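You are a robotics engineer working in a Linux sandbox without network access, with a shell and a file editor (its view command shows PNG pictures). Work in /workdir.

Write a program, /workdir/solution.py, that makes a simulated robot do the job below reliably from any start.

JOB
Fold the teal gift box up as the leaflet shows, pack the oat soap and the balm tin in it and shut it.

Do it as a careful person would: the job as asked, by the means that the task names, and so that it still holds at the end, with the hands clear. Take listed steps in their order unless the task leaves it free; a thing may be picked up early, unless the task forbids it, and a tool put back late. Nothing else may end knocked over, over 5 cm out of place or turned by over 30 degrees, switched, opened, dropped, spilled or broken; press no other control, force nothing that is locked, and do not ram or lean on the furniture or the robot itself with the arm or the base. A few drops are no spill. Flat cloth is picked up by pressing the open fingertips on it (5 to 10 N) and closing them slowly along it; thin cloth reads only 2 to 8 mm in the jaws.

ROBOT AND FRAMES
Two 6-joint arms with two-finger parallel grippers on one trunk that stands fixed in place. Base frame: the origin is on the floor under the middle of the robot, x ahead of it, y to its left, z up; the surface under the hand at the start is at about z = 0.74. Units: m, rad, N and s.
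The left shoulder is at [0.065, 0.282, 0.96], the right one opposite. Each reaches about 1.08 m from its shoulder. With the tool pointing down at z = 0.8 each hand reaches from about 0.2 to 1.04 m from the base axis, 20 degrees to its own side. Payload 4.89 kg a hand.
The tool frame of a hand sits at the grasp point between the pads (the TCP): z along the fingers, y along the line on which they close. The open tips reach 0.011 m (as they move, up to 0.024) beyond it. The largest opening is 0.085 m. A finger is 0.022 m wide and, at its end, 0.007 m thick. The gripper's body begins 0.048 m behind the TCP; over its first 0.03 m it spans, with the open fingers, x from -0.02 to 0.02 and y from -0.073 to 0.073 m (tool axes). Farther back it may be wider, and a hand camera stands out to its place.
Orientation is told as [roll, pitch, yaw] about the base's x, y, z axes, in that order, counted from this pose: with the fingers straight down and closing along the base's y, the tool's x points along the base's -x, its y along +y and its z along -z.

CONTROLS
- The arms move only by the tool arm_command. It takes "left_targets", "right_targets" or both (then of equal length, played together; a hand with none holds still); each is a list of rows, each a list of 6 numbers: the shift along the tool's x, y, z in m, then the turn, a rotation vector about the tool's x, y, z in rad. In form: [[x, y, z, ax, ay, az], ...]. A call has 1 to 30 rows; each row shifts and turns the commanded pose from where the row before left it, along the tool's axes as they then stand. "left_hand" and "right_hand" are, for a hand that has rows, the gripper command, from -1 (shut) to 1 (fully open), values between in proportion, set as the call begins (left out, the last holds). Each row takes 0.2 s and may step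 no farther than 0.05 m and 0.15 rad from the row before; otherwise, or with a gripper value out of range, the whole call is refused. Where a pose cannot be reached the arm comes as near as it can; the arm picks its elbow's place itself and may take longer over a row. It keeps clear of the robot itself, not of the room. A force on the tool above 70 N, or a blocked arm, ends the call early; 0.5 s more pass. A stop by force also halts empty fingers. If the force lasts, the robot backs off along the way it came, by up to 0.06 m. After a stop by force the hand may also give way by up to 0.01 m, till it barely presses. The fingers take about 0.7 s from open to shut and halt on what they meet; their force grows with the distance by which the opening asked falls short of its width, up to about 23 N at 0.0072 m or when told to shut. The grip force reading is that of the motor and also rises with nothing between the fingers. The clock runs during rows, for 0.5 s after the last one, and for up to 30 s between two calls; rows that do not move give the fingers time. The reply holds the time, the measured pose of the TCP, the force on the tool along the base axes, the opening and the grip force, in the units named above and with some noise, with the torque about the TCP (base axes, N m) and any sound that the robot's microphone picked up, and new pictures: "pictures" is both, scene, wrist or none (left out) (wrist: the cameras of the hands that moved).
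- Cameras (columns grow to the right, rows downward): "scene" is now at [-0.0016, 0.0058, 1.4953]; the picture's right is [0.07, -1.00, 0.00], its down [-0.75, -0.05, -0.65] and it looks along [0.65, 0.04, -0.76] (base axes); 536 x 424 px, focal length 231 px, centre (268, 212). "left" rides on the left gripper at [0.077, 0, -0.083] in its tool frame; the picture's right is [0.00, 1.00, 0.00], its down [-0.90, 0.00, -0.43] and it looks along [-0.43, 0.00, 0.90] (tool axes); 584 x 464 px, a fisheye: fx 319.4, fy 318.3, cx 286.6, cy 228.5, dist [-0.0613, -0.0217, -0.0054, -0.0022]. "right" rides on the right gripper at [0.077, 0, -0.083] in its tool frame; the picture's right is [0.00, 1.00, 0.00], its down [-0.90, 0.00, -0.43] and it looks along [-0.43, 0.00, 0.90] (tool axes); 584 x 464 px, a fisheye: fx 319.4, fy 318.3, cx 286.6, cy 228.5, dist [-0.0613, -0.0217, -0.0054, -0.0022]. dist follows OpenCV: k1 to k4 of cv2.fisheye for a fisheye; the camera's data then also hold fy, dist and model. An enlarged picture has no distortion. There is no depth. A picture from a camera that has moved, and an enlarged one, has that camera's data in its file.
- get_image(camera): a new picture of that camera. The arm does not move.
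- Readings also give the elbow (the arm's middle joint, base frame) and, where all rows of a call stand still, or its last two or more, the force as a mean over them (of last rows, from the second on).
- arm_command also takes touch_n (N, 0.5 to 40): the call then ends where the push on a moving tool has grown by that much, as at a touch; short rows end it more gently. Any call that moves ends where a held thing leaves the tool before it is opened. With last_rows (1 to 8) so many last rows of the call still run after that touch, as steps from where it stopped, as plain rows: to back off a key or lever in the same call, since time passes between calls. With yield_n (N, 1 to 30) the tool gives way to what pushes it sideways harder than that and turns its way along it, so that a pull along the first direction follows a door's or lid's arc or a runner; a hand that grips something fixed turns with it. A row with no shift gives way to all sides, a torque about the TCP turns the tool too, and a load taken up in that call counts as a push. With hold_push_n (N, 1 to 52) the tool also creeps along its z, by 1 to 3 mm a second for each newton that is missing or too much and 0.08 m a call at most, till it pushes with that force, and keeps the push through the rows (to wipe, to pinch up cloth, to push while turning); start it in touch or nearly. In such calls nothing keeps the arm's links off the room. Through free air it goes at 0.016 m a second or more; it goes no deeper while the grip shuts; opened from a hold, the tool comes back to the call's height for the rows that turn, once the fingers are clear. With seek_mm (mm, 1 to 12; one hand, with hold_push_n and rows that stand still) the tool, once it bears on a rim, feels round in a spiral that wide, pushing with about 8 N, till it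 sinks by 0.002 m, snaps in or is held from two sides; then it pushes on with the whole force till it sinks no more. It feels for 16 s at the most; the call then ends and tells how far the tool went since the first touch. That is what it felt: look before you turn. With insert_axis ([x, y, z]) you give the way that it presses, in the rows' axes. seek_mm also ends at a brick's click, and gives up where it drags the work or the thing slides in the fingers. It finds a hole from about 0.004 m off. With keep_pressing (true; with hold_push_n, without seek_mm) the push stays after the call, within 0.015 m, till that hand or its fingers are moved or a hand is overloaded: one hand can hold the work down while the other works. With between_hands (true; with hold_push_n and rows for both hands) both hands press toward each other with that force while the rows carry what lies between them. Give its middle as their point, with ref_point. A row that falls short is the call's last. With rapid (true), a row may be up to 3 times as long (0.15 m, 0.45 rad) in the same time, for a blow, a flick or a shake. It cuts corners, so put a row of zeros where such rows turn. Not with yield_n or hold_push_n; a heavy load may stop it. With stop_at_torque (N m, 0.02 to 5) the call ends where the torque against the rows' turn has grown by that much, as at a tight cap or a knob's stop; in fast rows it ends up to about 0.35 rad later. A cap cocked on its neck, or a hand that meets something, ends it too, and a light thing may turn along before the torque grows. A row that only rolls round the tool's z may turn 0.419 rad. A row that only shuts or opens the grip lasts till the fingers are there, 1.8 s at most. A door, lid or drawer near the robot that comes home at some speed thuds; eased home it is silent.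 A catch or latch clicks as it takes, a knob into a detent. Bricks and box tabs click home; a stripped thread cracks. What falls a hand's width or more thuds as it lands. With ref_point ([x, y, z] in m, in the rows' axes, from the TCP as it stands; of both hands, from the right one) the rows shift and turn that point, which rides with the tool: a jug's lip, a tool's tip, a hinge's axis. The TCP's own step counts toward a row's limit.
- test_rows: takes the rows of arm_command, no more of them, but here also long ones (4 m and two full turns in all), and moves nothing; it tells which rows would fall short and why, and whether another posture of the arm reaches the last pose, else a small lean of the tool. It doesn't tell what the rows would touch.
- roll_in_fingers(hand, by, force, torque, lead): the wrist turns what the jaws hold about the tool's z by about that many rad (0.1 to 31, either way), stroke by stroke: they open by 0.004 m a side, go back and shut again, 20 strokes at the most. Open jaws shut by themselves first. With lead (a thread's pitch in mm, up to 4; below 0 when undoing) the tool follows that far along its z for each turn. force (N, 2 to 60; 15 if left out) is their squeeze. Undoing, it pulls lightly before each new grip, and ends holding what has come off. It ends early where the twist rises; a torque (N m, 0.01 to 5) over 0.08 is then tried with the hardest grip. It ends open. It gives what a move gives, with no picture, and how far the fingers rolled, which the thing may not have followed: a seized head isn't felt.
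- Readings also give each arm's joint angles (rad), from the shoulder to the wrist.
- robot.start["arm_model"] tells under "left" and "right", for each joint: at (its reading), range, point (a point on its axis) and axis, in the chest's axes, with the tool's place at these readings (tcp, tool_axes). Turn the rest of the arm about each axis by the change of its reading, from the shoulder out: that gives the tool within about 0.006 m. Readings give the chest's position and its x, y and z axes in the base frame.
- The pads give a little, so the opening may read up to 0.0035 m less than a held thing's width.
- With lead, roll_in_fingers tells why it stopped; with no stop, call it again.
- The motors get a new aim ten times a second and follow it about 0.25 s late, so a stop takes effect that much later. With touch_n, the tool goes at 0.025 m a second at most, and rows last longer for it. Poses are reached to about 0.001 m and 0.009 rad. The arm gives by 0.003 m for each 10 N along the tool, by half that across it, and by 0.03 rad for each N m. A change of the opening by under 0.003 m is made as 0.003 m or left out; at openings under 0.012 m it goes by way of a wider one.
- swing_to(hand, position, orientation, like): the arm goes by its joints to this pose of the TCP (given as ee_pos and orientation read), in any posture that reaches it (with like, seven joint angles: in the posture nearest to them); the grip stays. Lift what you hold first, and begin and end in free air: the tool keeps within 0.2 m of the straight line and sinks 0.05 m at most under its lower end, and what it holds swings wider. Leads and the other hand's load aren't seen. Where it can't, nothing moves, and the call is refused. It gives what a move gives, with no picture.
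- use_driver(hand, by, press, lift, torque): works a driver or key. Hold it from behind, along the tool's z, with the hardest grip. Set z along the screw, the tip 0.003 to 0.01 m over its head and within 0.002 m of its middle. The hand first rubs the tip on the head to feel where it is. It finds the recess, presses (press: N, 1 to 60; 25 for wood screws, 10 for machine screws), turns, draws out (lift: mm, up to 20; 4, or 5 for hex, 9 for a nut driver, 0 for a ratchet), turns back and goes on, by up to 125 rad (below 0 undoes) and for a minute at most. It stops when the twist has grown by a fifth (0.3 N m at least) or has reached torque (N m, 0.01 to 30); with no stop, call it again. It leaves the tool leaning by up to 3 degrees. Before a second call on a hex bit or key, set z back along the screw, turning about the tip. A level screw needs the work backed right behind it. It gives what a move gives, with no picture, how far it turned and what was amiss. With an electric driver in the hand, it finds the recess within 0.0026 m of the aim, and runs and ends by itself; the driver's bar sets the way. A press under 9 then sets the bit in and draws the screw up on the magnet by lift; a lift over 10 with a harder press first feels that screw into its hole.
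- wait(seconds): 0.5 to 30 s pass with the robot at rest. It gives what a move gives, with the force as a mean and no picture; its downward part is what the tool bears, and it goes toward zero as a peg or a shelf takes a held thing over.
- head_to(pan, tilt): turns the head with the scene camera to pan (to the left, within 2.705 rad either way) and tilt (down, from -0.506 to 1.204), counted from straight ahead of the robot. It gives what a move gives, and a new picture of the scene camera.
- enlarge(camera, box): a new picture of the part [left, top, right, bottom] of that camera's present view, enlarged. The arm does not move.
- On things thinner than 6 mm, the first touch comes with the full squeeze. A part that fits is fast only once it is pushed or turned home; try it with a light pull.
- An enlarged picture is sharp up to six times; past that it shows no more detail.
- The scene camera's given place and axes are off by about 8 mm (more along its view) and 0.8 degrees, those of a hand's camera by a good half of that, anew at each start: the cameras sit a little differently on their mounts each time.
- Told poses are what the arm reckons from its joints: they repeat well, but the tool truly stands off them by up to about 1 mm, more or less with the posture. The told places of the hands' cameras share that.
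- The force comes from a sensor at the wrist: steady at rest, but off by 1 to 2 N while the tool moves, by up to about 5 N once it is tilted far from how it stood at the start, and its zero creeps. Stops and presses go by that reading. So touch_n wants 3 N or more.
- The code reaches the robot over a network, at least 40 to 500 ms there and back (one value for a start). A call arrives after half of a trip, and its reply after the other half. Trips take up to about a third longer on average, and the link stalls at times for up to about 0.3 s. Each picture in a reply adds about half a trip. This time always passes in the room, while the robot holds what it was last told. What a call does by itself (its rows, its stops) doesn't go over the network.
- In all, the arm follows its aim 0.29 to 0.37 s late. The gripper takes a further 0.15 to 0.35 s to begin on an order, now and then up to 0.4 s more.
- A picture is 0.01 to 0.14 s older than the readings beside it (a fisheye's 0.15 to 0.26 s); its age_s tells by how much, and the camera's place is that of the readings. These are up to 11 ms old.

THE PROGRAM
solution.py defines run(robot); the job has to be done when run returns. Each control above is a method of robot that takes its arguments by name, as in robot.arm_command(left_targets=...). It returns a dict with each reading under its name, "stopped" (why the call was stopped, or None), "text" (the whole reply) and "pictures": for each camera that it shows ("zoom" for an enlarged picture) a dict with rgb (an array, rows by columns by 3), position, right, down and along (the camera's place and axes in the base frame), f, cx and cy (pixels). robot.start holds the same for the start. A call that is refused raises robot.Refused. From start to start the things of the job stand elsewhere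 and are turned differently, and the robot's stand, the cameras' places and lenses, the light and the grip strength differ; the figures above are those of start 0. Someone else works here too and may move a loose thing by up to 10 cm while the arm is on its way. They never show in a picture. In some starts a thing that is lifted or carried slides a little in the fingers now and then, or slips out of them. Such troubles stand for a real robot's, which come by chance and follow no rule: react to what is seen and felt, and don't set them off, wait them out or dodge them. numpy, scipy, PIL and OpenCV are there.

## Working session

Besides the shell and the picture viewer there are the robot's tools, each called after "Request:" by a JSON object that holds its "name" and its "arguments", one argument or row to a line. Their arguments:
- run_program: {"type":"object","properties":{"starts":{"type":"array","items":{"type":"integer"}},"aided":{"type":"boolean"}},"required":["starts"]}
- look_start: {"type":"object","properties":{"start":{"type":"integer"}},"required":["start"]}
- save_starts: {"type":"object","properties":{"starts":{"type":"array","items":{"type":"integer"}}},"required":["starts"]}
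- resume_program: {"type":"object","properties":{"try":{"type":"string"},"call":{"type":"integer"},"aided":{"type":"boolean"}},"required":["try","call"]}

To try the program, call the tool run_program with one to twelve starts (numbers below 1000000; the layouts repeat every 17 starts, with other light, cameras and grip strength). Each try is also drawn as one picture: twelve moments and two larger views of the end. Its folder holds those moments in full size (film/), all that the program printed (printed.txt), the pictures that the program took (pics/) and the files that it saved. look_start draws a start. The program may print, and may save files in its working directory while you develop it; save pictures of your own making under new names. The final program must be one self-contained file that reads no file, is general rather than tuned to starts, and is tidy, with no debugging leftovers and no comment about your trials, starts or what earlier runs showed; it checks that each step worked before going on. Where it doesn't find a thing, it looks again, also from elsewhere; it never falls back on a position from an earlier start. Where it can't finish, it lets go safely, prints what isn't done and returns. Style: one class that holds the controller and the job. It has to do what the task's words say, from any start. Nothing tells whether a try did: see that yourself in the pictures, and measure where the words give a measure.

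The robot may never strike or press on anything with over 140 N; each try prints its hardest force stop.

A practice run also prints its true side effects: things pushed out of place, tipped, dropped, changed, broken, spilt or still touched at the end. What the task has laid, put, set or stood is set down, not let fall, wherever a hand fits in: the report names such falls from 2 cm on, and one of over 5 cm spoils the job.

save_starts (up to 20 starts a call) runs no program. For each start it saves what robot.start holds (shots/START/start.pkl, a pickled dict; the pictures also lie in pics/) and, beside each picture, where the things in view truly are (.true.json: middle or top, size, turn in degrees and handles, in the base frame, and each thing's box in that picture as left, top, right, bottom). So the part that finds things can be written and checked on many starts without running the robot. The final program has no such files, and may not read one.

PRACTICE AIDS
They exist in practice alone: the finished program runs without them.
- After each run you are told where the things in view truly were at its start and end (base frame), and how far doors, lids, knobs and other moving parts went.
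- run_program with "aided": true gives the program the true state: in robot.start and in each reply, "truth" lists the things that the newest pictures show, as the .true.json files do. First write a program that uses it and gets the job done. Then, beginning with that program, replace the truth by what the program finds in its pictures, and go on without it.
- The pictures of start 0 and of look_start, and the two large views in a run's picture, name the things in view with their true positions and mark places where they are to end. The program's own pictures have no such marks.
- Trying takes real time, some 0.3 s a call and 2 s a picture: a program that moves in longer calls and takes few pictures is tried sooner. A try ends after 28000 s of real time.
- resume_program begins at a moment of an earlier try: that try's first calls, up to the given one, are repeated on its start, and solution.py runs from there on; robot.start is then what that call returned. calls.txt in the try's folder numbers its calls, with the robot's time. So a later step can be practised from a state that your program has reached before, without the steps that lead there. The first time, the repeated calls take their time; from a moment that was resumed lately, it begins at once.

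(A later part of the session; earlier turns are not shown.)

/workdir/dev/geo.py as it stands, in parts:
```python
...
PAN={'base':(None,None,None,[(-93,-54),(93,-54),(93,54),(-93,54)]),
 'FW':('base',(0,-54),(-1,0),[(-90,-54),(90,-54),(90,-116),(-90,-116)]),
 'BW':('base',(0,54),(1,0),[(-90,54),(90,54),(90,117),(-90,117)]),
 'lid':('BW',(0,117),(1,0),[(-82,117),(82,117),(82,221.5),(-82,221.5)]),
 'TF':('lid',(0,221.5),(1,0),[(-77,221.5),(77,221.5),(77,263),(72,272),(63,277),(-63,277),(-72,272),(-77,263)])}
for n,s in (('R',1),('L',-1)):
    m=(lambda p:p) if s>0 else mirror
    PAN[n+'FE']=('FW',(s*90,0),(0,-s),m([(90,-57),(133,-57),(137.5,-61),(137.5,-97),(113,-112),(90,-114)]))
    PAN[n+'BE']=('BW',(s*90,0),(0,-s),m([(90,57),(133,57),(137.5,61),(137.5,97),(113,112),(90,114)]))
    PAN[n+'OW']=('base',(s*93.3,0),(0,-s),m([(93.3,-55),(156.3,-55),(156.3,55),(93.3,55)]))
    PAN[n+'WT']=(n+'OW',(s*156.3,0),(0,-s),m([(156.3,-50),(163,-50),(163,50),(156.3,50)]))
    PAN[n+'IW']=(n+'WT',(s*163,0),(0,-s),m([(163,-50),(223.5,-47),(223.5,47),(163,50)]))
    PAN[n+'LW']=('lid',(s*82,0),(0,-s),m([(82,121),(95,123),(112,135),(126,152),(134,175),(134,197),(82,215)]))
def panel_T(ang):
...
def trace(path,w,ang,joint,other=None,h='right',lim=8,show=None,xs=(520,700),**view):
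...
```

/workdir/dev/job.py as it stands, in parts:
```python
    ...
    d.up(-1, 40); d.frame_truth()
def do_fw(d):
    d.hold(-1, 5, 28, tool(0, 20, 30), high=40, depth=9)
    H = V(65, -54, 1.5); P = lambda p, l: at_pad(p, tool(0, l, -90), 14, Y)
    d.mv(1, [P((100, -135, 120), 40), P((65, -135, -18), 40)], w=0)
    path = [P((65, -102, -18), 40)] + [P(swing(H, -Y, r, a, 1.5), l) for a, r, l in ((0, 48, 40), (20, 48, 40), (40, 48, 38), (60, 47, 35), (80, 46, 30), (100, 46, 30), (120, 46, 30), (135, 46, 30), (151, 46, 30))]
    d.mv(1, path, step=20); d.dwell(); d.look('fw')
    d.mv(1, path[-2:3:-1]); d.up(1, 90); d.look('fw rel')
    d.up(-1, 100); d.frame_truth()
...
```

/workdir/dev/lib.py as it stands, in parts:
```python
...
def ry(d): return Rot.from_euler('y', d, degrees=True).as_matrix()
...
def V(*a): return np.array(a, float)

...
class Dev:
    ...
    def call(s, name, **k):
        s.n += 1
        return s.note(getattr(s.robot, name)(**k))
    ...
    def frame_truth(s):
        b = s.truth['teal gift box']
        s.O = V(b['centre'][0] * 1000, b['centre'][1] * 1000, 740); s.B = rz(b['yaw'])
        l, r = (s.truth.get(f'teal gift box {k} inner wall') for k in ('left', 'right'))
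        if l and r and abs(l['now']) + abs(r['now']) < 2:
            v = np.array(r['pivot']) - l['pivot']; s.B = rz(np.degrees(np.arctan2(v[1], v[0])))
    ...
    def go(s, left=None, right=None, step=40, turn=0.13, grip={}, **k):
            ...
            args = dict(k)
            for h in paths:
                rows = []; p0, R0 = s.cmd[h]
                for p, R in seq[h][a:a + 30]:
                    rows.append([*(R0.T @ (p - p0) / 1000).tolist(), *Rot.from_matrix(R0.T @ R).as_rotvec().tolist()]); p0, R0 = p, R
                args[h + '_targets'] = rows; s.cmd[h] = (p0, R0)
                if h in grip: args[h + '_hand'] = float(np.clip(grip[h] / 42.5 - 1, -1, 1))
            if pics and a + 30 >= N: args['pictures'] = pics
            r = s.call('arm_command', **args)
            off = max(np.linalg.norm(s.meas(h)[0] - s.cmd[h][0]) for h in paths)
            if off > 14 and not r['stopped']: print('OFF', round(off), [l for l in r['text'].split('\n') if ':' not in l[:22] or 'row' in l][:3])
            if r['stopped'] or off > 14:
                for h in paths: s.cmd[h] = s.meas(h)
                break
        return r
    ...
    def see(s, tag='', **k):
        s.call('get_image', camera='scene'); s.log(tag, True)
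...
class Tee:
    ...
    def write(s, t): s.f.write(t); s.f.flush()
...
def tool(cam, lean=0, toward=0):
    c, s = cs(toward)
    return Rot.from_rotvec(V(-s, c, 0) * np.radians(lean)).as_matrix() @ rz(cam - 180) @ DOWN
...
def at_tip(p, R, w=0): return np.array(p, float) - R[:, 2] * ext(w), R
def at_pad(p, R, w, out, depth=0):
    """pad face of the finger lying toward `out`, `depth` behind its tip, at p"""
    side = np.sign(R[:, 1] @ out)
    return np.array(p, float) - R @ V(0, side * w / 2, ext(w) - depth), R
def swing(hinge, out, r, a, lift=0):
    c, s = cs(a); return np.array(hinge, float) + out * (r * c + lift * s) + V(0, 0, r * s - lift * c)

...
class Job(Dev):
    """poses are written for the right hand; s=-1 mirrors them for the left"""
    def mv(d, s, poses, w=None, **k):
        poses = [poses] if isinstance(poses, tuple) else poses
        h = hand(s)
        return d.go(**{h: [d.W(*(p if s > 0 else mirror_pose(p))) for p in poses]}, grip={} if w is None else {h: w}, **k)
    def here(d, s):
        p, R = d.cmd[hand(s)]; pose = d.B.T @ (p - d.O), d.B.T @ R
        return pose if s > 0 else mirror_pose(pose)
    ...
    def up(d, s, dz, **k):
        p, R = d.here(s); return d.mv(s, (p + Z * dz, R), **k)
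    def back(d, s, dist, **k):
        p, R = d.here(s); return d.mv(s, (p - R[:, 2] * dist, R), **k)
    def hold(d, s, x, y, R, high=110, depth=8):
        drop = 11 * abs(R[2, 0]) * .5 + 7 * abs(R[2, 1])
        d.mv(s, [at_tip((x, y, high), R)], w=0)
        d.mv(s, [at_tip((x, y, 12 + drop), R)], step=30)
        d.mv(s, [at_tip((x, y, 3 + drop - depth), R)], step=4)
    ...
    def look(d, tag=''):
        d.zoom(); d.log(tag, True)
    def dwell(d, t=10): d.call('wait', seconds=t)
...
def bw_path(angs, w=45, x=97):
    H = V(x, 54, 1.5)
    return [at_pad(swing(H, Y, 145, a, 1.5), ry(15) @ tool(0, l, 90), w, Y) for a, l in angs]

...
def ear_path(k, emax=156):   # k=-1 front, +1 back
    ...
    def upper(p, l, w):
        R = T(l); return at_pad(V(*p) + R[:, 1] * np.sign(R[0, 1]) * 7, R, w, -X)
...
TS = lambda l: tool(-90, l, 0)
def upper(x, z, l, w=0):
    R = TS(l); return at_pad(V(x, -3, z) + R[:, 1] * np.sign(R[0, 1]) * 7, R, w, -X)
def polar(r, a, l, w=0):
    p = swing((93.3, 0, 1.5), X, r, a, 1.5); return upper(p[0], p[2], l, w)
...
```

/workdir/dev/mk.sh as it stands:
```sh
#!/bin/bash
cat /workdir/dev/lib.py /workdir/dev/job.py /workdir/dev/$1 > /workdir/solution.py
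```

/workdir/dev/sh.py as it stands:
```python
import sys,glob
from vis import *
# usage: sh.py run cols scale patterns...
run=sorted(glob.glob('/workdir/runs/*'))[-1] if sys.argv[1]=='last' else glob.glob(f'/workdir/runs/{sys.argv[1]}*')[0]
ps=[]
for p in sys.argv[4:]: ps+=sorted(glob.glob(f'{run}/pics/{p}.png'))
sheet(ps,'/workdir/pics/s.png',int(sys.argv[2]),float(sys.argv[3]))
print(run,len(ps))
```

View /workdir/pics/m.png

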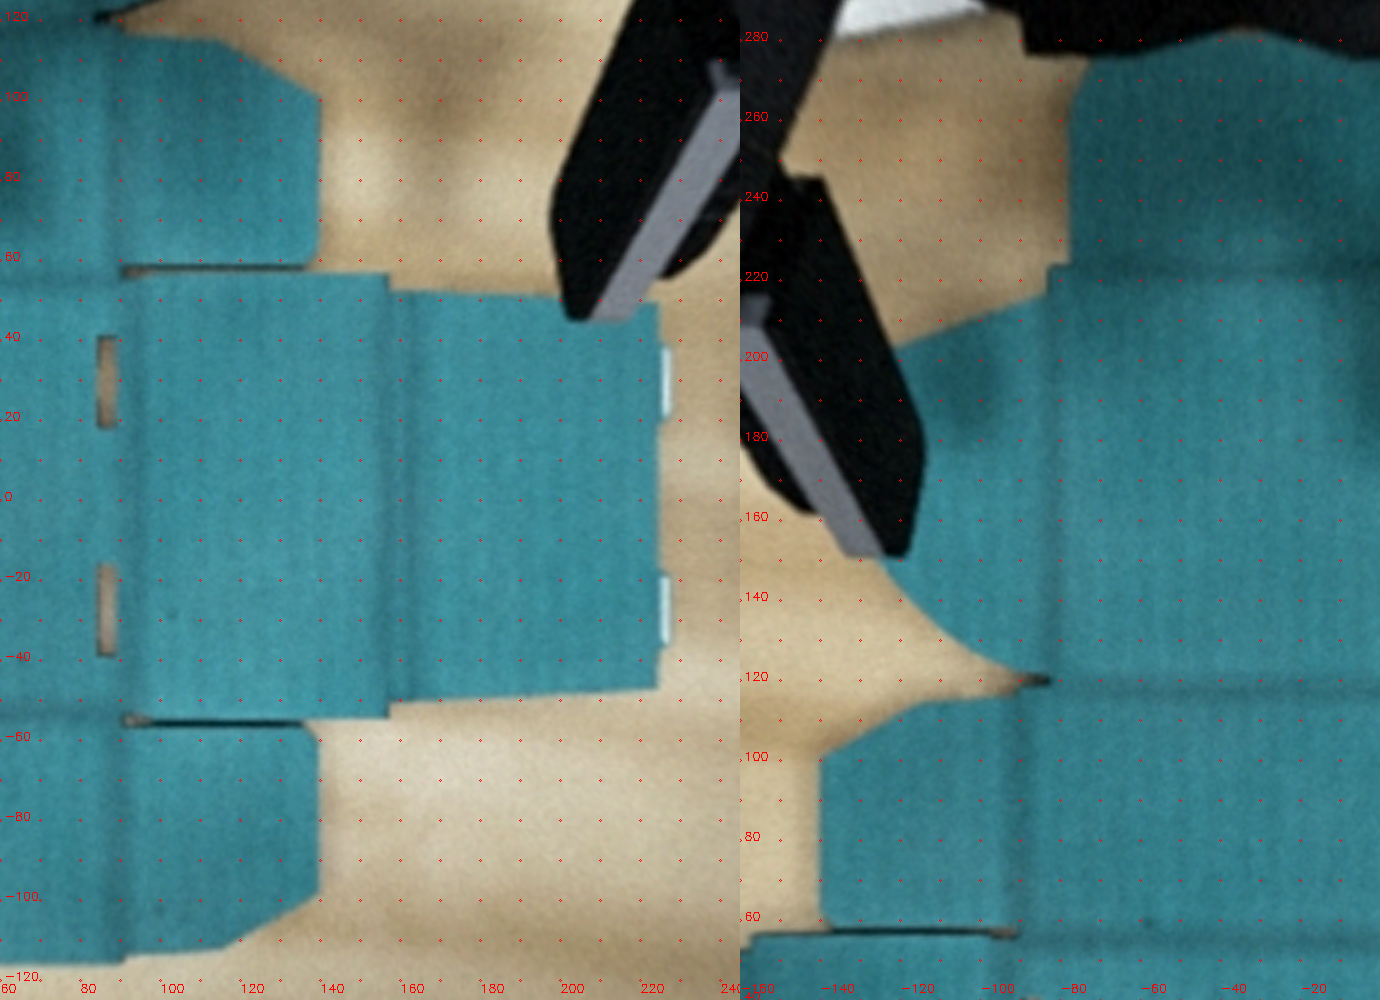

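```bash
cd /workdir/dev; python3 - <<'EOF'
import re
s=open('geo.py').read()
s=s.replace("(90,-116),(-90,-116)","(90,-116.7),(-90,-116.7)")
s=s.replace("[(-77,221.5),(77,221.5),(77,263),(72,272),(63,277),(-63,277),(-72,272),(-77,263)]","[(-77.6,221.5),(77.6,221.5),(77.6,260),(71,275),(60,279),(-60,279),(-71,275),(-77.6,260)]")
s=s.replace("[(90,-57),(133,-57),(137.5,-61),(137.5,-97),(113,-112),(90,-114)]","[(90,-57),(135,-57),(139.3,-61),(139.3,-99.5),(114.5,-113.2),(90,-114.5)]")
s=s.replace("[(90,57),(133,57),(137.5,61),(137.5,97),(113,112),(90,114)]","[(90,57),(135,57),(139.3,61),(139.3,99.5),(114.5,113.2),(90,114.5)]")
s=s.replace("[(93.3,-55),(156.3,-55),(156.3,55),(93.3,55)]","[(93.3,-55.3),(156.3,-55.3),(156.3,55.3),(93.3,55.3)]")
s=s.replace("[(156.3,-50),(163,-50),(163,50),(156.3,50)]","[(156.3,-51.2),(163,-51.2),(163,51.2),(156.3,51.2)]")
s=s.replace("[(163,-50),(223.5,-47),(223.5,47),(163,50)]","[(163,-51),(224,-48.2),(224,48.2),(163,51)]")
s=s.replace("[(82,121),(95,123),(112,135),(126,152),(134,175),(134,197),(82,215)]","[(82,120),(97,123.5),(112,133),(127,150),(136,169),(136,197),(82,216)]")
open('geo.py','w').write(s)
EOF
cp job.py job_old.py
python3 - <<'EOF'
s=open('/workdir/dev/job.py').read()
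s=s[:s.index('def do_fw(d)')]
s+='''
FLAP_HOLD = tool(0, 10, 0)
def hold_flap(d):
    P = lambda z: at_tip((185, 0, z), FLAP_HOLD, 60)
    d.mv(-1, [P(110)], w=60); d.mv(-1, [P(14)], step=30); d.mv(-1, [P(-4)], step=4)
def do_bw2(d, peak=174):
    hold_flap(d)
    path = bw_path([(25, 20), (40, 20), (50, 20), (60, 20), (70, 20), (80, 20), (90, 18), (100, 15), (110, 10), (120, 5), (130, 0), (140, 0), (150, 0), (162, 0), (peak, 0)])
    p, R = path[0]; d.mv(1, [(p + X * 70 + Z * 100, R), (p + X * 70, R)], w=45)
    d.mv(1, path, step=25); d.look('bw2'); d.dwell()
    d.mv(1, path[-2:4:-1]); p, R = d.here(1); d.mv(1, (p + X * 90 + Z * 30, R)); d.look('bw rel')
    d.up(-1, 130); d.frame_truth()
def fw_pose(x, a, r, l): return at_pad(swing((x, -54, 1.5), -Y, r, a, 1.5), tool(0, l, -90), 14, Y)
FW_HOLD = tool(-90, 17, -60)
def do_fw1(d):
    d.hold(-1, 40, 0, FW_HOLD, high=130, depth=9)
    P = lambda p, l: at_pad(p, tool(0, l, -90), 14, Y)
    d.mv(1, [P((170, -100, 150), 20), P((100, -135, 120), 40), P((65, -135, -18), 40)], w=0)
    path = [P((65, -102, -18), 40)] + [fw_pose(65, *a) for a in ((0, 48, 40), (20, 48, 40), (40, 48, 38), (60, 47, 35), (80, 46, 30), (102, 46, 30))]
    d.mv(1, path, step=20); d.dwell(3); d.look('fw1')
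    d.mv(1, path[-2:2:-1]); d.up(-1, 100); d.look('fw rel'); d.frame_truth()
def do_fw2(d, peak=172):
    hold_flap(d)
    path = [fw_pose(0, *a) for a in ((35, 48, 38), (60, 47, 35), (80, 46, 30), (100, 46, 30), (120, 46, 30), (140, 46, 30), (156, 46, 30), (peak, 46, 30))]
    d.mv(1, path, step=20); d.look('fw2'); d.dwell()
    d.mv(1, path[-2:0:-1]); d.up(1, 90); d.look('fw rel')
    d.up(-1, 110); d.frame_truth()
GRIP = tool(0, 15, 0)
def grip_pose(z=0, x=45): return at_tip((x, -54, 6.5 + z), GRIP, 3)
def grip_fw(d, s):
    d.mv(s, [grip_pose(85)], w=45); d.mv(s, [grip_pose(0)], step=20); d.mv(s, [grip_pose(0)] * 5, w=0)
def press_fw(d, s): d.mv(s, [grip_pose(-5)], step=3)
def free_fw(d, s):
    d.mv(s, [grip_pose(0)]); d.mv(s, [grip_pose(0)] * 4, w=30); d.mv(s, [grip_pose(90), grip_pose(120, 170)])
def carry(d, s, dy):
    d.mv(s, [grip_pose(6)], step=5); d.O = d.O + d.B @ Y * dy; d.mv(s, [grip_pose(6), grip_pose(0)], step=10)
def tilt_up(d, s):
    """the hand opposite to side s tips the box so that the flap of side s stands off the table"""
    p, R = grip_pose(0); c = V(93, 0, 0); Q = ry(6)
    d.mv(-s, [(c + Q @ (p - c) + Z * 3, Q @ R)], step=4)
def side_roll(d, s):
    d.mv(s, [upper(250, 110, 40), upper(250, 12, 40)], w=0); tilt_up(d, s); d.look('tilt')
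    d.mv(s, [upper(210, 12, 40)], step=15); d.mv(-s, [grip_pose(0), grip_pose(-5)], step=3); d.look('under')
    d.mv(s, [polar(r, a, l) for a, r, l in ((15, 116, 40), (30, 114, 42), (45, 113, 46), (60, 112, 50))], step=25); d.look('A')
    d.mv(s, [polar(112, 60, 50, 50)] * 3 + [polar(110, a, 50, 50) for a in (75, 90)], w=50, step=15); d.look('B0')
    arm = lambda t: swing((91.8, 0, 64.5), X, 45, 90 + t, 1.5)
    d.mv(s, [upper(*arm(t)[::2], 50, 50) for t in (15, 30)], step=15); d.look('B1')
    low = lambda x, z, l, w=50: at_pad((x, -3, z), TS(l), w, X)
    d.mv(s, [low(95.3, z, l) for z, l in ((56, 46), (54, 38), (51, 30))], step=15); d.look('B2')
    d.mv(s, [low(95.3, z, l) for z, l in ((48, 20), (43, 12))], step=15); d.look('B3')
    d.mv(s, [low(95.3, z, l) for z, l in ((38, 5), (32, 2))], step=15); d.look('B4')
    for w in (36, 22, 0):
        d.mv(s, [at_pad((95.3, -3, 30), tool(-90), max(w, 10), X)] * 4, w=w); d.look(f'w{w}')
    d.mv(s, [d.here(s)] * 4, w=40)
    d.up(s, 80); d.look('up')
'''
open('/workdir/dev/job.py','w').write(s)
EOF
cat > t1.py <<'EOF'
from geo import *
exec(open('job.py').read())
M=mirror_pose
hf=(M(at_tip((185,0,5),FLAP_HOLD,60)),60)
print('bw2'); trace(bw_path([(90, 18), (110, 10), (130, 0), (150, 0), (162, 0), (174, 0)]),45,{'BW':88},'BW',hf,xs=(460,650))
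print('fw1'); h=(M(at_tip((40,0,6),FW_HOLD)),0)
trace([fw_pose(65, *a) for a in ((0, 48, 40), (20, 48, 40), (40, 48, 38), (60, 47, 35), (80, 46, 30), (102, 46, 30))],0,{'BW':100},'FW',h,xs=(460,650))
print('fw2'); trace([fw_pose(0, *a) for a in ((35, 48, 38), (60, 47, 35), (80, 46, 30), (100, 46, 30), (120, 46, 30), (140, 46, 30), (156, 46, 30), (172, 46, 30))],0,{'BW':100,'FW':55},'FW',hf,xs=(460,650))
g=(M(grip_pose()),3); A={'BW':92,'FW':90}
print('ears'); trace(ear_path(1),0,A,'RBE',g); A['RBE']=90; trace(ear_path(-1),0,A,'RFE',g)
EOF
python3 t1.py | cut -c1-220
```

```text
bw2
0 90 r.pad-:lid=4 r.pad-:RLW=-0 l.pad+:LIW=0 l.back+:LIW=8 l.pad-:LIW=0 l.back-:LIW=8  q7=-1.4
1 111 r.pad-:lid=6 r.pad-:RLW=2 l.pad+:LIW=0 l.back+:LIW=8 l.pad-:LIW=0 l.back-:LIW=8  q7=-1.3
2 131 r.pad-:lid=6 r.pad-:RLW=1 l.pad+:LIW=0 l.back+:LIW=8 l.pad-:LIW=0 l.back-:LIW=8  q7=-1.2
3 151 r.pad-:lid=7 r.pad-:RLW=0 l.pad+:LIW=0 l.back+:LIW=8 l.pad-:LIW=0 l.back-:LIW=8  q7=-1.2
4 163 r.pad-:lid=7 r.pad-:RLW=-0 l.pad+:LIW=0 l.back+:LIW=8 l.pad-:LIW=0 l.back-:LIW=8  q7=-1.2
5 176 r.pad-:RLW=2 l.pad+:LIW=0 l.back+:LIW=8 l.pad-:LIW=0 l.back-:LIW=8  q7=-1.2
fw1
0 20 r.pad+:table=-9 r.back+:table=-7 r.pad-:table=-4 r.pad-:FW=5 r.back-:table=6 r.back-:FW=-0 l.block:lid=4 l.block:TF=7 l.block:LLW=7  q7=-0.8
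1 33 r.pad+:table=8 r.pad-:FW=6 r.back-:FW=0 l.block:lid=4 l.block:TF=7 l.block:LLW=7  q7=-0.8
2 49 r.pad-:FW=7 r.back-:FW=1 l.block:lid=4 l.block:TF=7 l.block:LLW=7  q7=-0.9
3 66 r.pad-:FW=5 r.back-:FW=0 l.block:lid=4 l.block:TF=7 l.block:LLW=7  q7=-0.9
4 83 r.pad-:FW=3 r.back-:FW=-0 l.block:lid=4 l.block:TF=7 l.block:LLW=7  q7=-0.9
5 102 r.pad+:FW=5 r.pad-:FW=0 r.back-:FW=0 l.knuck+:FW=7 l.knuck-:FW=8 l.body:FW=6 l.block:lid=4 l.block:TF=7 l.block:LLW=7  q7=-0.9
fw2
0 55 l.pad+:LIW=0 l.back+:LIW=8 l.pad-:LIW=0 l.back-:LIW=8  q7=-0.7
1 66 r.pad-:FW=5 r.back-:FW=0 l.pad+:LIW=0 l.back+:LIW=8 l.pad-:LIW=0 l.back-:LIW=8  q7=-0.8
2 83 r.pad-:FW=3 r.back-:FW=-0 l.pad+:LIW=0 l.back+:LIW=8 l.pad-:LIW=0 l.back-:LIW=8  q7=-0.8
3 100 r.pad+:FW=6 r.pad-:FW=0 r.back-:FW=0 l.pad+:LIW=0 l.back+:LIW=8 l.pad-:LIW=0 l.back-:LIW=8  q7=-0.8
4 120 r.pad+:FW=4 r.pad-:FW=0 r.back-:FW=3 l.pad+:LIW=0 l.back+:LIW=8 l.pad-:LIW=0 l.back-:LIW=8  q7=-0.9
5 140 r.pad+:FW=1 r.pad-:FW=0 r.back-:FW=6 l.pad+:LIW=0 l.back+:LIW=8 l.pad-:LIW=0 l.back-:LIW=8  q7=-0.9
6 158 r.pad+:FW=-0 r.back+:FW=6 r.pad-:FW=1 l.pad+:LIW=0 l.back+:LIW=8 l.pad-:LIW=0 l.back-:LIW=8  q7=-0.9
7 178 r.pad+:table=3 r.pad+:base=-0 r.pad+:FW=-1 r.back+:table=6 r.back+:base=3 r.back+:FW=2 r.pad-:table=6 r.pad-:base=3 r.pad-:FW=2 l.pad+:LIW=0 l.back+:LIW=8 l.pad-:LIW=0 l.back-:LIW=8  q7=-0.9
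ears
0 None l.pad+:FW=-0 l.back+:FW=7 l.knuck+:FW=1 l.pad-:FW=-0 l.back-:FW=7 l.knuck-:FW=1 l.body:FW=7  q7=-1.9
1 None r.back+:RBE=4 l.pad+:FW=-0 l.back+:FW=7 l.knuck+:FW=1 l.pad-:FW=-0 l.back-:FW=7 l.knuck-:FW=1 l.body:FW=7  q7=-1.9
2 18 r.pad+:RBE=4 r.back+:RBE=0 l.pad+:FW=-0 l.back+:FW=7 l.knuck+:FW=1 l.pad-:FW=-0 l.back-:FW=7 l.knuck-:FW=1 l.body:FW=7  q7=-1.5
3 42 r.pad+:RBE=2 r.back+:RBE=-0 l.pad+:FW=-0 l.back+:FW=7 l.knuck+:FW=1 l.pad-:FW=-0 l.back-:FW=7 l.knuck-:FW=1 l.body:FW=7  q7=-1.1
4 68 r.pad+:RBE=1 r.back+:RBE=-0 r.pad-:RBE=7 r.block:RLW=8 l.pad+:FW=-0 l.back+:FW=7 l.knuck+:FW=1 l.pad-:FW=-0 l.back-:FW=7 l.knuck-:FW=1 l.body:FW=7  q7=-0.7
5 95 r.pad+:RBE=-0 r.back+:RBE=0 r.pad-:RBE=5 r.block:RLW=7 l.pad+:FW=-0 l.back+:FW=7 l.knuck+:FW=1 l.pad-:FW=-0 l.back-:FW=7 l.knuck-:FW=1 l.body:FW=7  q7=-0.3
6 119 r.pad+:RBE=0 r.back+:RBE=2 r.pad-:RBE=5 r.block:RLW=7 l.pad+:FW=-0 l.back+:FW=7 l.knuck+:FW=1 l.pad-:FW=-0 l.back-:FW=7 l.knuck-:FW=1 l.body:FW=7  q7=-0.0
7 138 r.pad+:RBE=0 r.back+:RBE=2 r.pad-:RBE=4 r.block:RLW=4 l.pad+:FW=-0 l.back+:FW=7 l.knuck+:FW=1 l.pad-:FW=-0 l.back-:FW=7 l.knuck-:FW=1 l.body:FW=7  q7=0.2
8 160 r.pad+:RBE=0 r.back+:RBE=4 r.pad-:RBE=3 r.block:lid=-1 r.block:TF=5 r.block:RLW=-1 l.pad+:FW=-0 l.back+:FW=7 l.knuck+:FW=1 l.pad-:FW=-0 l.back-:FW=7 l.knuck-:FW=1 l.body:FW=7  q7=0.4
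0 None l.pad+:FW=-0 l.back+:FW=7 l.knuck+:FW=1 l.pad-:FW=-0 l.back-:FW=7 l.knuck-:FW=1 l.body:FW=7  q7=0.3
1 None r.pad+:RFE=-0 r.back+:RFE=4 r.knuck+:RFE=3 r.coup+:RFE=7 r.pad-:RFE=-0 r.back-:RFE=4 r.knuck-:RFE=7 l.pad+:FW=-0 l.back+:FW=7 l.knuck+:FW=1 l.pad-:FW=-0 l.back-:FW=7 l.knuck-:FW=1 l.body:FW=7  q7=0.3
2 21 r.pad+:RFE=-0 r.back+:RFE=2 r.knuck+:RFE=5 r.coup+:RFE=7 r.pad-:RFE=2 l.pad+:FW=-0 l.back+:FW=7 l.knuck+:FW=1 l.pad-:FW=-0 l.back-:FW=7 l.knuck-:FW=1 l.body:FW=7  q7=0.3
3 44 r.pad+:RFE=0 r.back+:RFE=0 r.knuck+:RFE=7 r.coup+:RFE=7 r.pad-:RFE=5 l.pad+:FW=-0 l.back+:FW=7 l.knuck+:FW=1 l.pad-:FW=-0 l.back-:FW=7 l.knuck-:FW=1 l.body:FW=7  q7=0.3
4 71 r.pad+:RFE=3 r.back+:RFE=-0 r.knuck+:RFE=5 r.coup+:RFE=5 l.pad+:FW=-0 l.back+:FW=7 l.knuck+:FW=1 l.pad-:FW=-0 l.back-:FW=7 l.knuck-:FW=1 l.body:FW=7  q7=0.3
5 97 r.pad+:RFE=4 r.back+:RFE=-0 r.knuck+:RFE=2 r.coup+:RFE=8 l.pad+:FW=-0 l.back+:FW=7 l.knuck+:FW=1 l.pad-:FW=-0 l.back-:FW=7 l.knuck-:FW=1 l.body:FW=7  q7=0.3
6 119 r.pad+:RFE=3 r.back+:RFE=0 r.knuck+:RFE=-0 l.pad+:FW=-0 l.back+:FW=7 l.knuck+:FW=1 l.pad-:FW=-0 l.back-:FW=7 l.knuck-:FW=1 l.body:FW=7  q7=0.3
7 146 r.pad+:RFE=6 r.back+:RFE=6 r.knuck+:RFE=0 r.knuck-:RFE=8 l.pad+:FW=-0 l.back+:FW=7 l.knuck+:FW=1 l.pad-:FW=-0 l.back-:FW=7 l.knuck-:FW=1 l.body:FW=7  q7=0.4
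8 168 r.pad+:RFE=5 r.back+:RFE=7 r.knuck+:FW=5 r.knuck+:RFE=0 r.pad-:RFE=6 r.knuck-:FW=5 r.knuck-:RFE=2 l.pad+:FW=-0 l.back+:FW=7 l.knuck+:FW=1 l.pad-:FW=-0 l.back-:FW=7 l.knuck-:FW=1 l.body:FW=7  q7=0.4
```

```bash
cd /workdir/dev; cut -c1-170 ../runs/024_start13/printed.txt | head -14
sed -i 's/def do_fw2(d, peak=172)/def do_fw2(d, peak=165)/' job.py
cat >> job.py <<'EOF'
def do_ears(d, s):
    for k in (1, -1):
        path = ear_path(k, 144 if k > 0 else 140); p, R = path[0]
        d.mv(s, [(p + X * 90 + Z * 90, R), (p + X * 45 + Z * 20, R) if k > 0 else (p + Z * 60, R)], w=0)
        d.mv(s, path, step=20); d.look(f'ear{k}'); d.dwell(10)
        d.mv(s, path[-2:2:-1]); d.back(s, 70); d.look('rel')
EOF
cat > e14.py <<'EOF'
def run(robot):
    d = Job(robot); d.call('get_image',camera='scene'); d.frame_truth()
    do_bw2(d); do_fw1(d); do_fw2(d)
    d.mv(1, at_tip((250,-50,150),tool(0)))
    grip_fw(d,-1); d.look('grip'); carry(d,-1,55); press_fw(d,-1); d.look('carried'); d.frame_truth()
    do_ears(d,1)
EOF
./mk.sh e14.py
```

```text
[2] down: L(-277,-225,14) F(-0,0,0) w0   
[3] edge: L(-270,-136,14) F(-0,-2,-0) w0 stopped in row 3 (left hand): the force on the  
[6] down: R(122,-255,14) F(-1,-1,1) w0   
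[7] edge: R(128,-167,14) F(-1,-1,0) w0 stopped in row 3 (right hand): the force on th  
edge [array([479.8, 199.5]), array([ 479.8, -199.7])]
[11] pressed: L(-85,54,27) F(-1,-1,7) w0 R(85,47,27) F(-0,-2,10) w0   
[12] dragged: L(-148,-49,27) F(2,2,7) w0 R(21,-69,27) F(2,1,7) w0   
[14] drag: L(-85,53,124) F(0,-0,-0) w0 R(85,47,125) F(-1,-0,0) w0    |(3,19,2) y-92 t0
[19] tipped: L(-39,-102,17) F(1,1,4) w0   BW=-4 FW=-8 |(0,0,7) y-92 t6
[23] let: L(-39,-103,64) F(1,1,-0) w0    |(-3,-10,4) y-93 t4
[29] bw80: R(105,67,172) F(0,2,1) w45   BW=70 lid=9 |(-4,-11,1) y-93 t0
[32] bw rel: R(175,177,177) F(0,0,1) w45   BW=29 |(-4,-11,1) y-93 t0
[40] fw: R(66,-34,47) F(2,-5,9) w0   BW=29 FW=143 LFE=-18 RFE=-18 |(1,3,1) y-92 t0
[43] fw rel: R(66,-99,149) F(-2,-1,1) w0   BW=29 FW=85 LFE=-6 RFE=-6 |(1,3,1) y-92 t0
```

Request:
{"name": "resume_program", "arguments": {
  "try": "024_start13",
  "call": 33,
  "aided": true
}}

```text
start 13: the program ran to its end; ended at 215 s after 56 calls; force stops 0; side effects: gift box left side is still touched; picture: runs/027_start13/film.png
truly, at the start (base frame, m): teal gift box middle [0.625, -0.059, 0.741], turned -86.0 degrees; oat soap middle [0.769, 0.23, 0.749], turned -104.0 degrees; teal gift box inside top [0.629, -0.059, 0.743], turned -86.0 degrees; balm tin middle [0.658, -0.347, 0.749], turned -82.0 degrees; teal gift box left inner wall middle [0.61, 0.134, 0.741], turned to 0.0 degrees (shut 90.0, open 0.0); teal gift box right inner wall middle [0.64, -0.253, 0.741], turned to 0.0 degrees (shut 90.0, open 0.0); teal gift box left wall top middle [0.612, 0.1, 0.741], turned to 0.0 degrees (shut 90.0, open 0.0); teal gift box right wall top middle [0.637, -0.219, 0.741], turned to 0.0 degrees (shut 90.0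, open 0.0); teal gift box left outer wall middle [0.615, 0.065, 0.741], turned to -0.0 degrees (shut 90.0, open 0.0); teal gift box left back ear middle [0.7, 0.061, 0.741], turned to 0.0 degrees (shut 90.0, open 0.0); teal gift box right outer wall middle [0.634, -0.184, 0.741], turned to -0.0 degrees (shut 90.0, open 0.0); teal gift box right front ear middle [0.55, -0.179, 0.741], turned to -0.0 degrees (shut 90.0, open 0.0); teal gift box left front ear middle [0.532, 0.048, 0.741], turned to -0.0 degrees (shut 90.0, open 0.0); teal gift box right back ear middle [0.717, -0.166, 0.741], turned to 0.0 degrees (shut 90.0, open 0.0); teal gift box left lid wing middle [0.786, 0.059, 0.741], turned to 0.0 degrees (shut 90.0, open 0.0); teal gift box right lid wing middle [0.802, -0.151, 0.741], turned to 0.0 degrees (shut 90.0, open 0.0)
truly, at the end (base frame, m): teal gift box middle [0.633, -0.025, 0.741], turned -99.0 degrees; oat soap middle [0.769, 0.23, 0.749], turned -104.0 degrees; teal gift box inside top [0.637, -0.026, 0.743], turned -99.0 degrees; balm tin middle [0.658, -0.347, 0.749], turned -82.0 degrees; teal gift box left outer wall middle [0.653, 0.098, 0.742], turned to 0.0 degrees (shut 90.0, open 0.0); teal gift box left back ear middle [0.713, 0.077, 0.77], turned to -1.0 degrees (shut 90.0, open 0.0); teal gift box left wall top middle [0.658, 0.133, 0.742], turned to -0.0 degrees (shut 90.0, open 0.0); teal gift box left front ear middle [0.568, 0.1, 0.742], turned to 1.4 degrees (shut 90.0, open 0.0); teal gift box right lid wing middle [0.677, -0.139, 0.854], turned to -1.5 degrees (shut 90.0, open 0.0); teal gift box left inner wall middle [0.664, 0.166, 0.742], turned to 0.1 degrees (shut 90.0, open 0.0); teal gift box left lid wing middle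 [0.71, 0.069, 0.854], turned to -0.9 degrees (shut 90.0, open 0.0); teal gift box back wall middle [0.695, -0.035, 0.772], turned to 73.9 degrees (shut 90.0, open 0.0); teal gift box right wall top middle [0.607, -0.183, 0.741], turned to -0.0 degrees (shut 90.0, open 0.0); teal gift box right outer wall middle [0.613, -0.149, 0.741], turned to -0.0 degrees (shut 90.0, open 0.0); teal gift box right back ear middle [0.657, -0.121, 0.777], turned to 88.0 degrees (shut 90.0, open 0.0); teal gift box right inner wall middle [0.602, -0.217, 0.742], turned to 0.0 degrees (shut 90.0, open 0.0)
truly, parts that move: teal gift box left inner wall turns from 90 (shut) to 0 (open) degrees: 0 at the start, 0 to 0.2 on the way, 0.1 at the end; teal gift box right inner wall turns from 90 (shut) to 0 (open) degrees: 0 at the start, 0 to 0 on the way, 0 at the end; teal gift box left wall top turns from 90 (shut) to 0 (open) degrees: 0 at the start, -0.1 to 0.1 on the way, -0 at the end; teal gift box right wall top turns from 90 (shut) to 0 (open) degrees: 0 at the start, 0 to 0 on the way, -0 at the end; teal gift box left outer wall turns from 90 (shut) to 0 (open) degrees: -0 at the start, -0.4 to -0 on the way, 0 at the end; teal gift box left back ear turns from 90 (shut) to 0 (open) degrees: 0 at the start, -7.2 to 0 on the way, -1 at the end; teal gift box right outer wall turns from 90 (shut) to 0 (open) degrees: -0 at the start, -0 to 0.1 on the way, -0 at the end; teal gift box right front ear turns from 90 (shut) to 0 (open) degrees: -0 at the start, -0 to 0.1 on the way, 0.1 at the end
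[8] bw2: R(103,-114,40) F(-1,-0,3) w45   LBE=-7 lid=54 RLW=8 |(0,-2,2) y-94 t0
[12] bw rel: R(193,67,201) F(-1,0,0) w45   BW=85 |(0,0,2) y-93 t0
[20] fw1: R(64,-63,64) F(-2,-0,0) w0   BW=111 lid=46 |(-16,106,2) y-83 t0
[23] fw rel: L(-43,-7,120) F(2,0,-1) w0   BW=85 lid=31 |(-17,104,1) y-82 t0
[28] fw2: R(-1,-27,32) F(-1,-0,1) w0   BW=72 lid=29 |(-6,5,2) y-87 t0
[32] fw rel: R(-1,-98,147) F(-1,0,-0) w0   BW=72 lid=29 |(-6,5,2) y-87 t0
[38] grip: L(-51,-55,31) F(1,1,0) w0   BW=74 lid=30 |(47,6,1) y-89 t0
[42] carried: L(-51,-55,29) F(1,-1,7) w0   BW=73 lid=30 |(40,-36,1) y-97 t0
[45] ear1: R(76,16,42) F(-1,-1,1) w0   BW=74 lid=28 RBE=148 |(-2,-2,1) y-99 t0
[49] rel: R(181,25,92) F(-2,0,1) w0   BW=74 RBE=88 |(-2,-2,1) y-99 t0
[52] ear-1: R(79,-23,42) F(-1,0,1) w0   BW=74 RBE=88 |(-2,-2,1) y-99 t0
[56] rel: R(143,-47,111) F(-1,0,0) w0   BW=74 RBE=88 |(-2,-2,1) y-99 t0
```

```bash
cd /workdir/dev; python3 sh.py 027 4 0.6 '*_zoom'
```

```text
/workdir/runs/027_start13 12
```

View /workdir/pics/s.png

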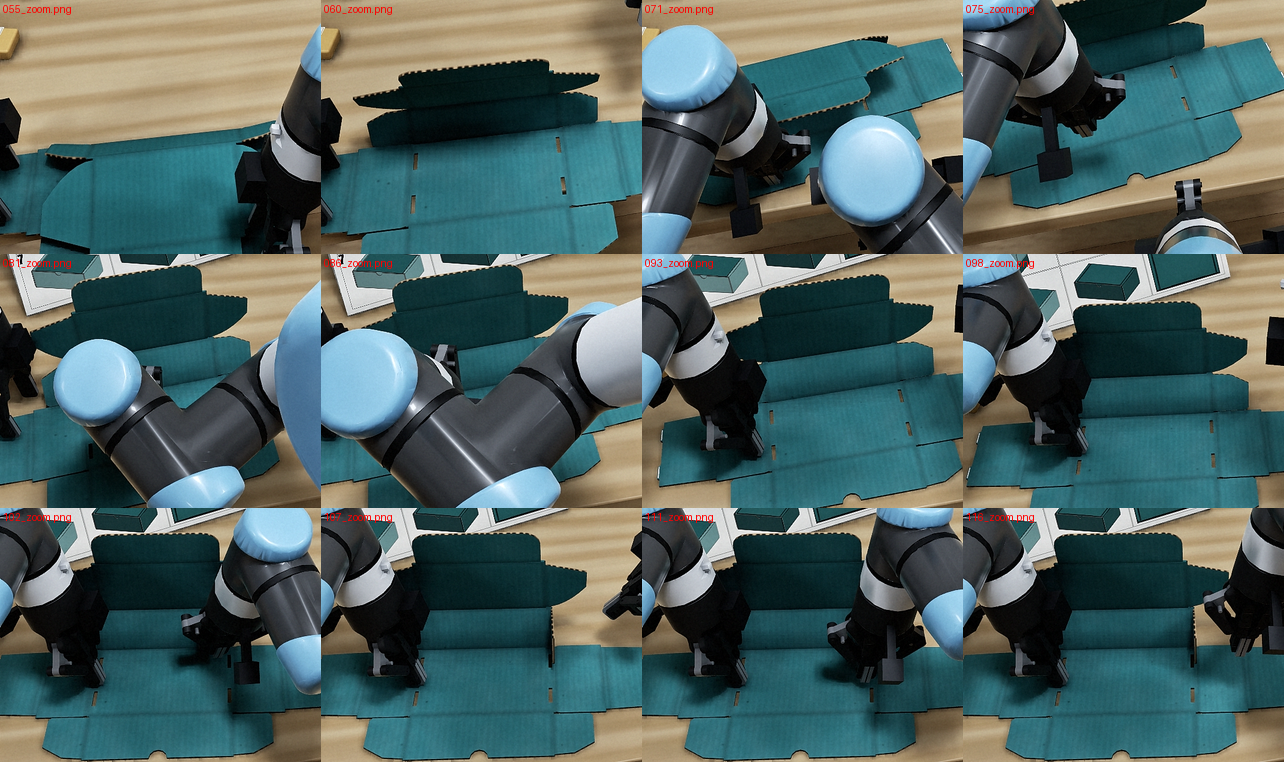

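```bash
cd /workdir/dev; cut -c1-170 ../runs/024_start13/printed.txt | sed -n 15,30p; sed -n '30,73p' ../runs/024_start13/calls.txt | tr '\n' ';' | sed 's/arm_command/a/g'
cat > e15.py <<'EOF'
def run(robot):
    d = Job(robot); d.call('get_image',camera='scene'); d.frame_truth()
    d.hold(-1, 5, 28, tool(0, 20, 30), high=40, depth=9)
    P = lambda p, l: at_pad(p, tool(0, l, -90), 14, Y)
    d.mv(1, [P((100, -135, 120), 40), P((65, -135, -18), 40)], w=0)
    up = [fw_pose(65, *a) for a in ((40, 48, 38), (60, 47, 35), (80, 46, 30), (100, 46, 30), (120, 46, 30))]
    d.mv(1, [P((65, -102, -18), 40)] + [fw_pose(65, *a) for a in ((0, 48, 40), (20, 48, 40))] + up[:1], step=20)
    def cyc(tag, t, top=[]):
        d.mv(1, up + top, step=30); d.see('peak')
        while t > 0: d.dwell(min(t, 30)); t -= 30
        d.mv(1, (up + top)[::-1], step=30); d.see(tag)
    cyc('0s', 0); cyc('0s', 0); cyc('0s', 0); cyc('10s', 10); cyc('30s', 30); cyc('90s', 90)
    d.dwell(30); d.see('after30'); d.dwell(30); d.see('after60')
    cyc('150 30s', 30, [fw_pose(65, 135, 46, 30), fw_pose(65, 151, 46, 30)])
    cyc('170 30s', 30, [fw_pose(65, 135, 46, 30), fw_pose(65, 151, 46, 30), fw_pose(65, 168, 46, 30)])
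EOF
./mk.sh e15.py
```

```text
[51] bw149: R(104,-92,100) F(-1,1,3) w45   FW=85 LBE=-6 LFE=-6 lid=14 RFE=-6 RLW=10 |(0,-2,2) y-92 t0
[54] bw rel: R(195,91,195) F(-1,-0,0) w45   BW=81 FW=85 LFE=-6 lid=4 |(0,-2,2) y-92 t0
[62] ear1: R(68,21,43) F(-0,-0,1) w0   BW=76 FW=85 LFE=-6 lid=3 RBE=149 RFE=-6 |(0,0,1) y-92 t0
[65] rel: R(181,26,93) F(-2,0,2) w0   BW=75 FW=85 LFE=-6 lid=3 RBE=89 RFE=-6 |(0,0,1) y-92 t0
[69] ear-1: R(68,-29,43) F(-1,1,1) w0   BW=75 FW=80 LFE=-6 lid=3 RBE=89 RFE=153 |(0,0,1) y-92 t0
[72] rel: R(144,-47,112) F(-1,0,0) w0   BW=75 FW=80 LFE=-6 lid=3 RBE=89 RFE=91 |(-0,1,1) y-92 t0
[75] lift: R(158,-100,98) F(-2,-0,0) w0   BW=75 FW=80 LFE=-6 lid=3 RBE=89 RFE=91 |(0,0,1) y-92 t0
[78] rel: R(188,-135,133) F(-3,-0,0) w0   BW=75 FW=80 LFE=-6 lid=3 RBE=89 RFE=91 |(0,0,1) y-92 t0
[80] A: R(174,-40,137) F(-2,0,2) w0   BW=75 FW=80 LFE=-6 lid=3 RBE=89 RFE=91 |(0,0,1) y-92 t0
[82] B0: R(132,-40,130) F(-1,0,1) w50   BW=75 FW=80 LFE=-6 lid=3 RBE=89 RFE=91 |(0,0,1) y-92 t0
[84] B1: R(108,-41,123) F(-1,0,2) w50   BW=75 FW=80 LFE=-6 lid=3 RBE=89 RFE=91 |(0,0,1) y-92 t0
[86] B2: R(85,-41,112) F(-1,0,1) w50   BW=75 FW=80 LFE=-6 lid=3 RBE=89 RFE=91 |(0,0,1) y-92 t0
[88] B3: R(76,-40,98) F(-1,1,1) w50   BW=75 FW=80 LFE=-6 lid=3 RBE=89 RFE=91 |(0,0,1) y-92 t0
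[90] B4: R(71,-40,84) F(-1,-0,1) w50   BW=75 FW=80 LFE=-6 lid=3 RBE=89 RFE=91 |(0,0,1) y-92 t0
[92] w36: R(78,-40,83) F(-1,1,0) w36   BW=75 FW=80 LFE=-6 lid=3 RBE=89 RFE=91 |(0,0,1) y-92 t0
[94] w22: R(85,-40,84) F(-1,0,1) w22   BW=75 FW=80 LFE=-6 lid=3 RBE=89 RFE=91 |(0,0,1) y-92 t0
30 65.3 s a;31 67.2 s a;32 67.5 s enlarge;33 68.7 s a;34 72.0 s a;35 73.1 s a;36 75.0 s a;37 78.5 s a;38 81.6 s a;39 92.4 s wait;40 92.7 s enlarge;41 94.8 s a;42 96.3 s a;43 96.6 s enlarge;44 98.2 s a;45 101.5 s a;46 103.3 s a;47 105.2 s a;48 108.2 s a;49 114.3 s a;50 125.1 s wait;51 125.4 s enlarge;52 128.1 s a;53 129.6 s a;54 129.9 s enlarge;55 131.5 s a;56 133.6 s a;57 135.3 s a;58 137.2 s a;59 139.7 s a;60 145.1 s a;61 153.9 s wait;62 154.2 s enlarge;63 157.7 s a;64 159.8 s a;65 160.1 s enlarge;66 163.9 s a;67 167.0 s a;68 175.8 s wait;69 176.1 s enlarge;70 178.3 s a;71 179.6 s a;72 179.9 s enlarge;73 185.4 s a;
```

Request:
{"name": "resume_program", "arguments": {
  "try": "024_start13",
  "call": 33,
  "aided": true
}}

```text
start 13: the program ran to its end; ended at 381 s after 49 calls; force stops 0; side effects: gift box is still touched; picture: runs/028_start13/film.png
truly, at the start (base frame, m): teal gift box middle [0.625, -0.059, 0.741], turned -86.0 degrees; oat soap middle [0.769, 0.23, 0.749], turned -104.0 degrees; teal gift box inside top [0.629, -0.059, 0.743], turned -86.0 degrees; balm tin middle [0.658, -0.347, 0.749], turned -82.0 degrees; teal gift box left inner wall middle [0.61, 0.134, 0.741], turned to 0.0 degrees (shut 90.0, open 0.0); teal gift box right inner wall middle [0.64, -0.253, 0.741], turned to 0.0 degrees (shut 90.0, open 0.0); teal gift box left wall top middle [0.612, 0.1, 0.741], turned to 0.0 degrees (shut 90.0, open 0.0); teal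 gift box right wall top middle [0.637, -0.219, 0.741], turned to 0.0 degrees (shut 90.0, open 0.0); teal gift box left outer wall middle [0.615, 0.065, 0.741], turned to -0.0 degrees (shut 90.0, open 0.0); teal gift box left back ear middle [0.7, 0.061, 0.741], turned to 0.0 degrees (shut 90.0, open 0.0); teal gift box right outer wall middle [0.634, -0.184, 0.741], turned to -0.0 degrees (shut 90.0, open 0.0); teal gift box right front ear middle [0.55, -0.179, 0.741], turned to -0.0 degrees (shut 90.0, open 0.0); teal gift box left front ear middle [0.532, 0.048, 0.741], turned to -0.0 degrees (shut 90.0, open 0.0); teal gift box right back ear middle [0.717, -0.166, 0.741], turned to 0.0 degrees (shut 90.0, open 0.0); teal gift box left lid wing middle [0.786, 0.059, 0.741], turned to 0.0 degrees (shut 90.0, open 0.0); teal gift box right lid wing middle [0.802, -0.151, 0.741], turned to 0.0 degrees (shut 90.0, open 0.0)
truly, at the end (base frame, m): teal gift box middle [0.522, -0.001, 0.741], turned -91.0 degrees; oat soap middle [0.769, 0.23, 0.749], turned -104.0 degrees; teal gift box inside top [0.526, -0.001, 0.743], turned -91.0 degrees; balm tin middle [0.658, -0.347, 0.749], turned -82.0 degrees; teal gift box back wall middle [0.603, -0.002, 0.757], turned to 29.3 degrees (shut 90.0, open 0.0); teal gift box right front ear middle [0.453, -0.107, 0.773], turned to -42.0 degrees (shut 90.0, open 0.0); teal gift box front wall middle [0.471, 0.0, 0.773], turned to 95.7 degrees (shut 90.0, open 0.0); teal gift box left back ear middle [0.604, 0.111, 0.756], turned to 0.0 degrees (shut 90.0, open 0.0); teal gift box left outer wall middle [0.524, 0.124, 0.742], turned to 0.0 degrees (shut 90.0, open 0.0); teal gift box lid middle [0.676, -0.004, 0.798], turned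 to -0.2 degrees (shut 90.0, open 0.0); teal gift box right back ear middle [0.6, -0.116, 0.756], turned to 0.0 degrees (shut 90.0, open 0.0); teal gift box left front ear middle [0.457, 0.108, 0.773], turned to -42.0 degrees (shut 90.0, open 0.0); teal gift box right outer wall middle [0.519, -0.126, 0.741], turned to 0.0 degrees (shut 90.0, open 0.0); teal gift box left wall top middle [0.525, 0.159, 0.742], turned to -0.0 degrees (shut 90.0, open 0.0); teal gift box right wall top middle [0.518, -0.16, 0.742], turned to 0.0 degrees (shut 90.0, open 0.0); teal gift box right lid wing middle [0.674, -0.109, 0.798], turned to -0.2 degrees (shut 90.0, open 0.0)
truly, parts that move: teal gift box left inner wall turns from 90 (shut) to 0 (open) degrees: 0 at the start, 0 to 0 on the way, 0 at the end; teal gift box right inner wall turns from 90 (shut) to 0 (open) degrees: 0 at the start, 0 to 0 on the way, -0 at the end; teal gift box left wall top turns from 90 (shut) to 0 (open) degrees: 0 at the start, -0.1 to 0 on the way, -0 at the end; teal gift box right wall top turns from 90 (shut) to 0 (open) degrees: 0 at the start, 0 to 0 on the way, 0 at the end; teal gift box left outer wall turns from 90 (shut) to 0 (open) degrees: -0 at the start, -0 to 1.3 on the way, 0 at the end; teal gift box left back ear turns from 90 (shut) to 0 (open) degrees: 0 at the start, 0 to 0 on the way, 0 at the end; teal gift box right outer wall turns from 90 (shut) to 0 (open) degrees: -0 at the start, -0 to 1.2 on the way, 0 at the end; teal gift box right front ear turns from 90 (shut) to 0 (open) degrees: -0 at the start, -73.6 to -0 on the way, -42 at the end
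[8] peak: R(64,-51,60) F(-0,-3,2) w0   BW=29 FW=111 |(1,3,1) y-92 t0
[10] 0s: R(65,-113,46) F(-2,1,1) w0   BW=29 FW=57 |(1,3,1) y-92 t0
[12] peak: R(64,-52,61) F(-1,-4,3) w0   BW=29 FW=110 |(1,3,1) y-92 t0
[14] 0s: R(64,-113,47) F(-2,0,1) w0   BW=29 FW=60 |(1,3,1) y-92 t0
[16] peak: R(64,-52,60) F(-2,-4,2) w0   BW=29 FW=110 |(1,3,1) y-92 t0
[18] 0s: R(64,-112,46) F(-1,-0,1) w0   BW=29 FW=62 |(1,3,1) y-92 t0
[20] peak: R(63,-51,60) F(-2,-4,2) w0   BW=29 FW=111 |(1,3,1) y-92 t0
[23] 10s: R(64,-112,46) F(-2,0,0) w0   BW=29 FW=65 |(1,3,1) y-92 t0
[25] peak: R(64,-52,59) F(-2,-4,3) w0   BW=29 FW=111 |(1,3,1) y-92 t0
[28] 30s: R(64,-111,45) F(-1,-0,1) w0   BW=29 FW=65 |(1,3,1) y-92 t0
[30] peak: R(65,-50,60) F(-2,-3,4) w0   BW=29 FW=112 |(1,3,1) y-92 t0
[35] 90s: R(65,-112,46) F(-2,1,1) w0   BW=29 FW=66 |(1,3,1) y-91 t0
[37] after30: R(65,-112,46) F(-2,1,1) w0   BW=29 FW=66 |(1,3,1) y-91 t0
[39] after60: R(65,-112,46) F(-2,1,1) w0   BW=29 FW=66 |(2,3,1) y-91 t0
[41] peak: R(64,-34,47) F(-3,-7,12) w0   BW=29 FW=141 LFE=-11 RFE=-11 |(2,3,1) y-91 t0
[44] 150 30s: R(65,-112,46) F(-2,1,1) w0   BW=29 FW=85 |(2,3,1) y-91 t0
[46] peak: R(64,-31,42) F(4,-15,30) w0   BW=29 FW=150 LFE=-34 RFE=-34 |(2,3,1) y-91 t0
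[49] 170 30s: R(65,-112,46) F(-2,1,1) w0   BW=29 FW=96 LFE=-42 RFE=-42 |(2,4,1) y-91 t0
```

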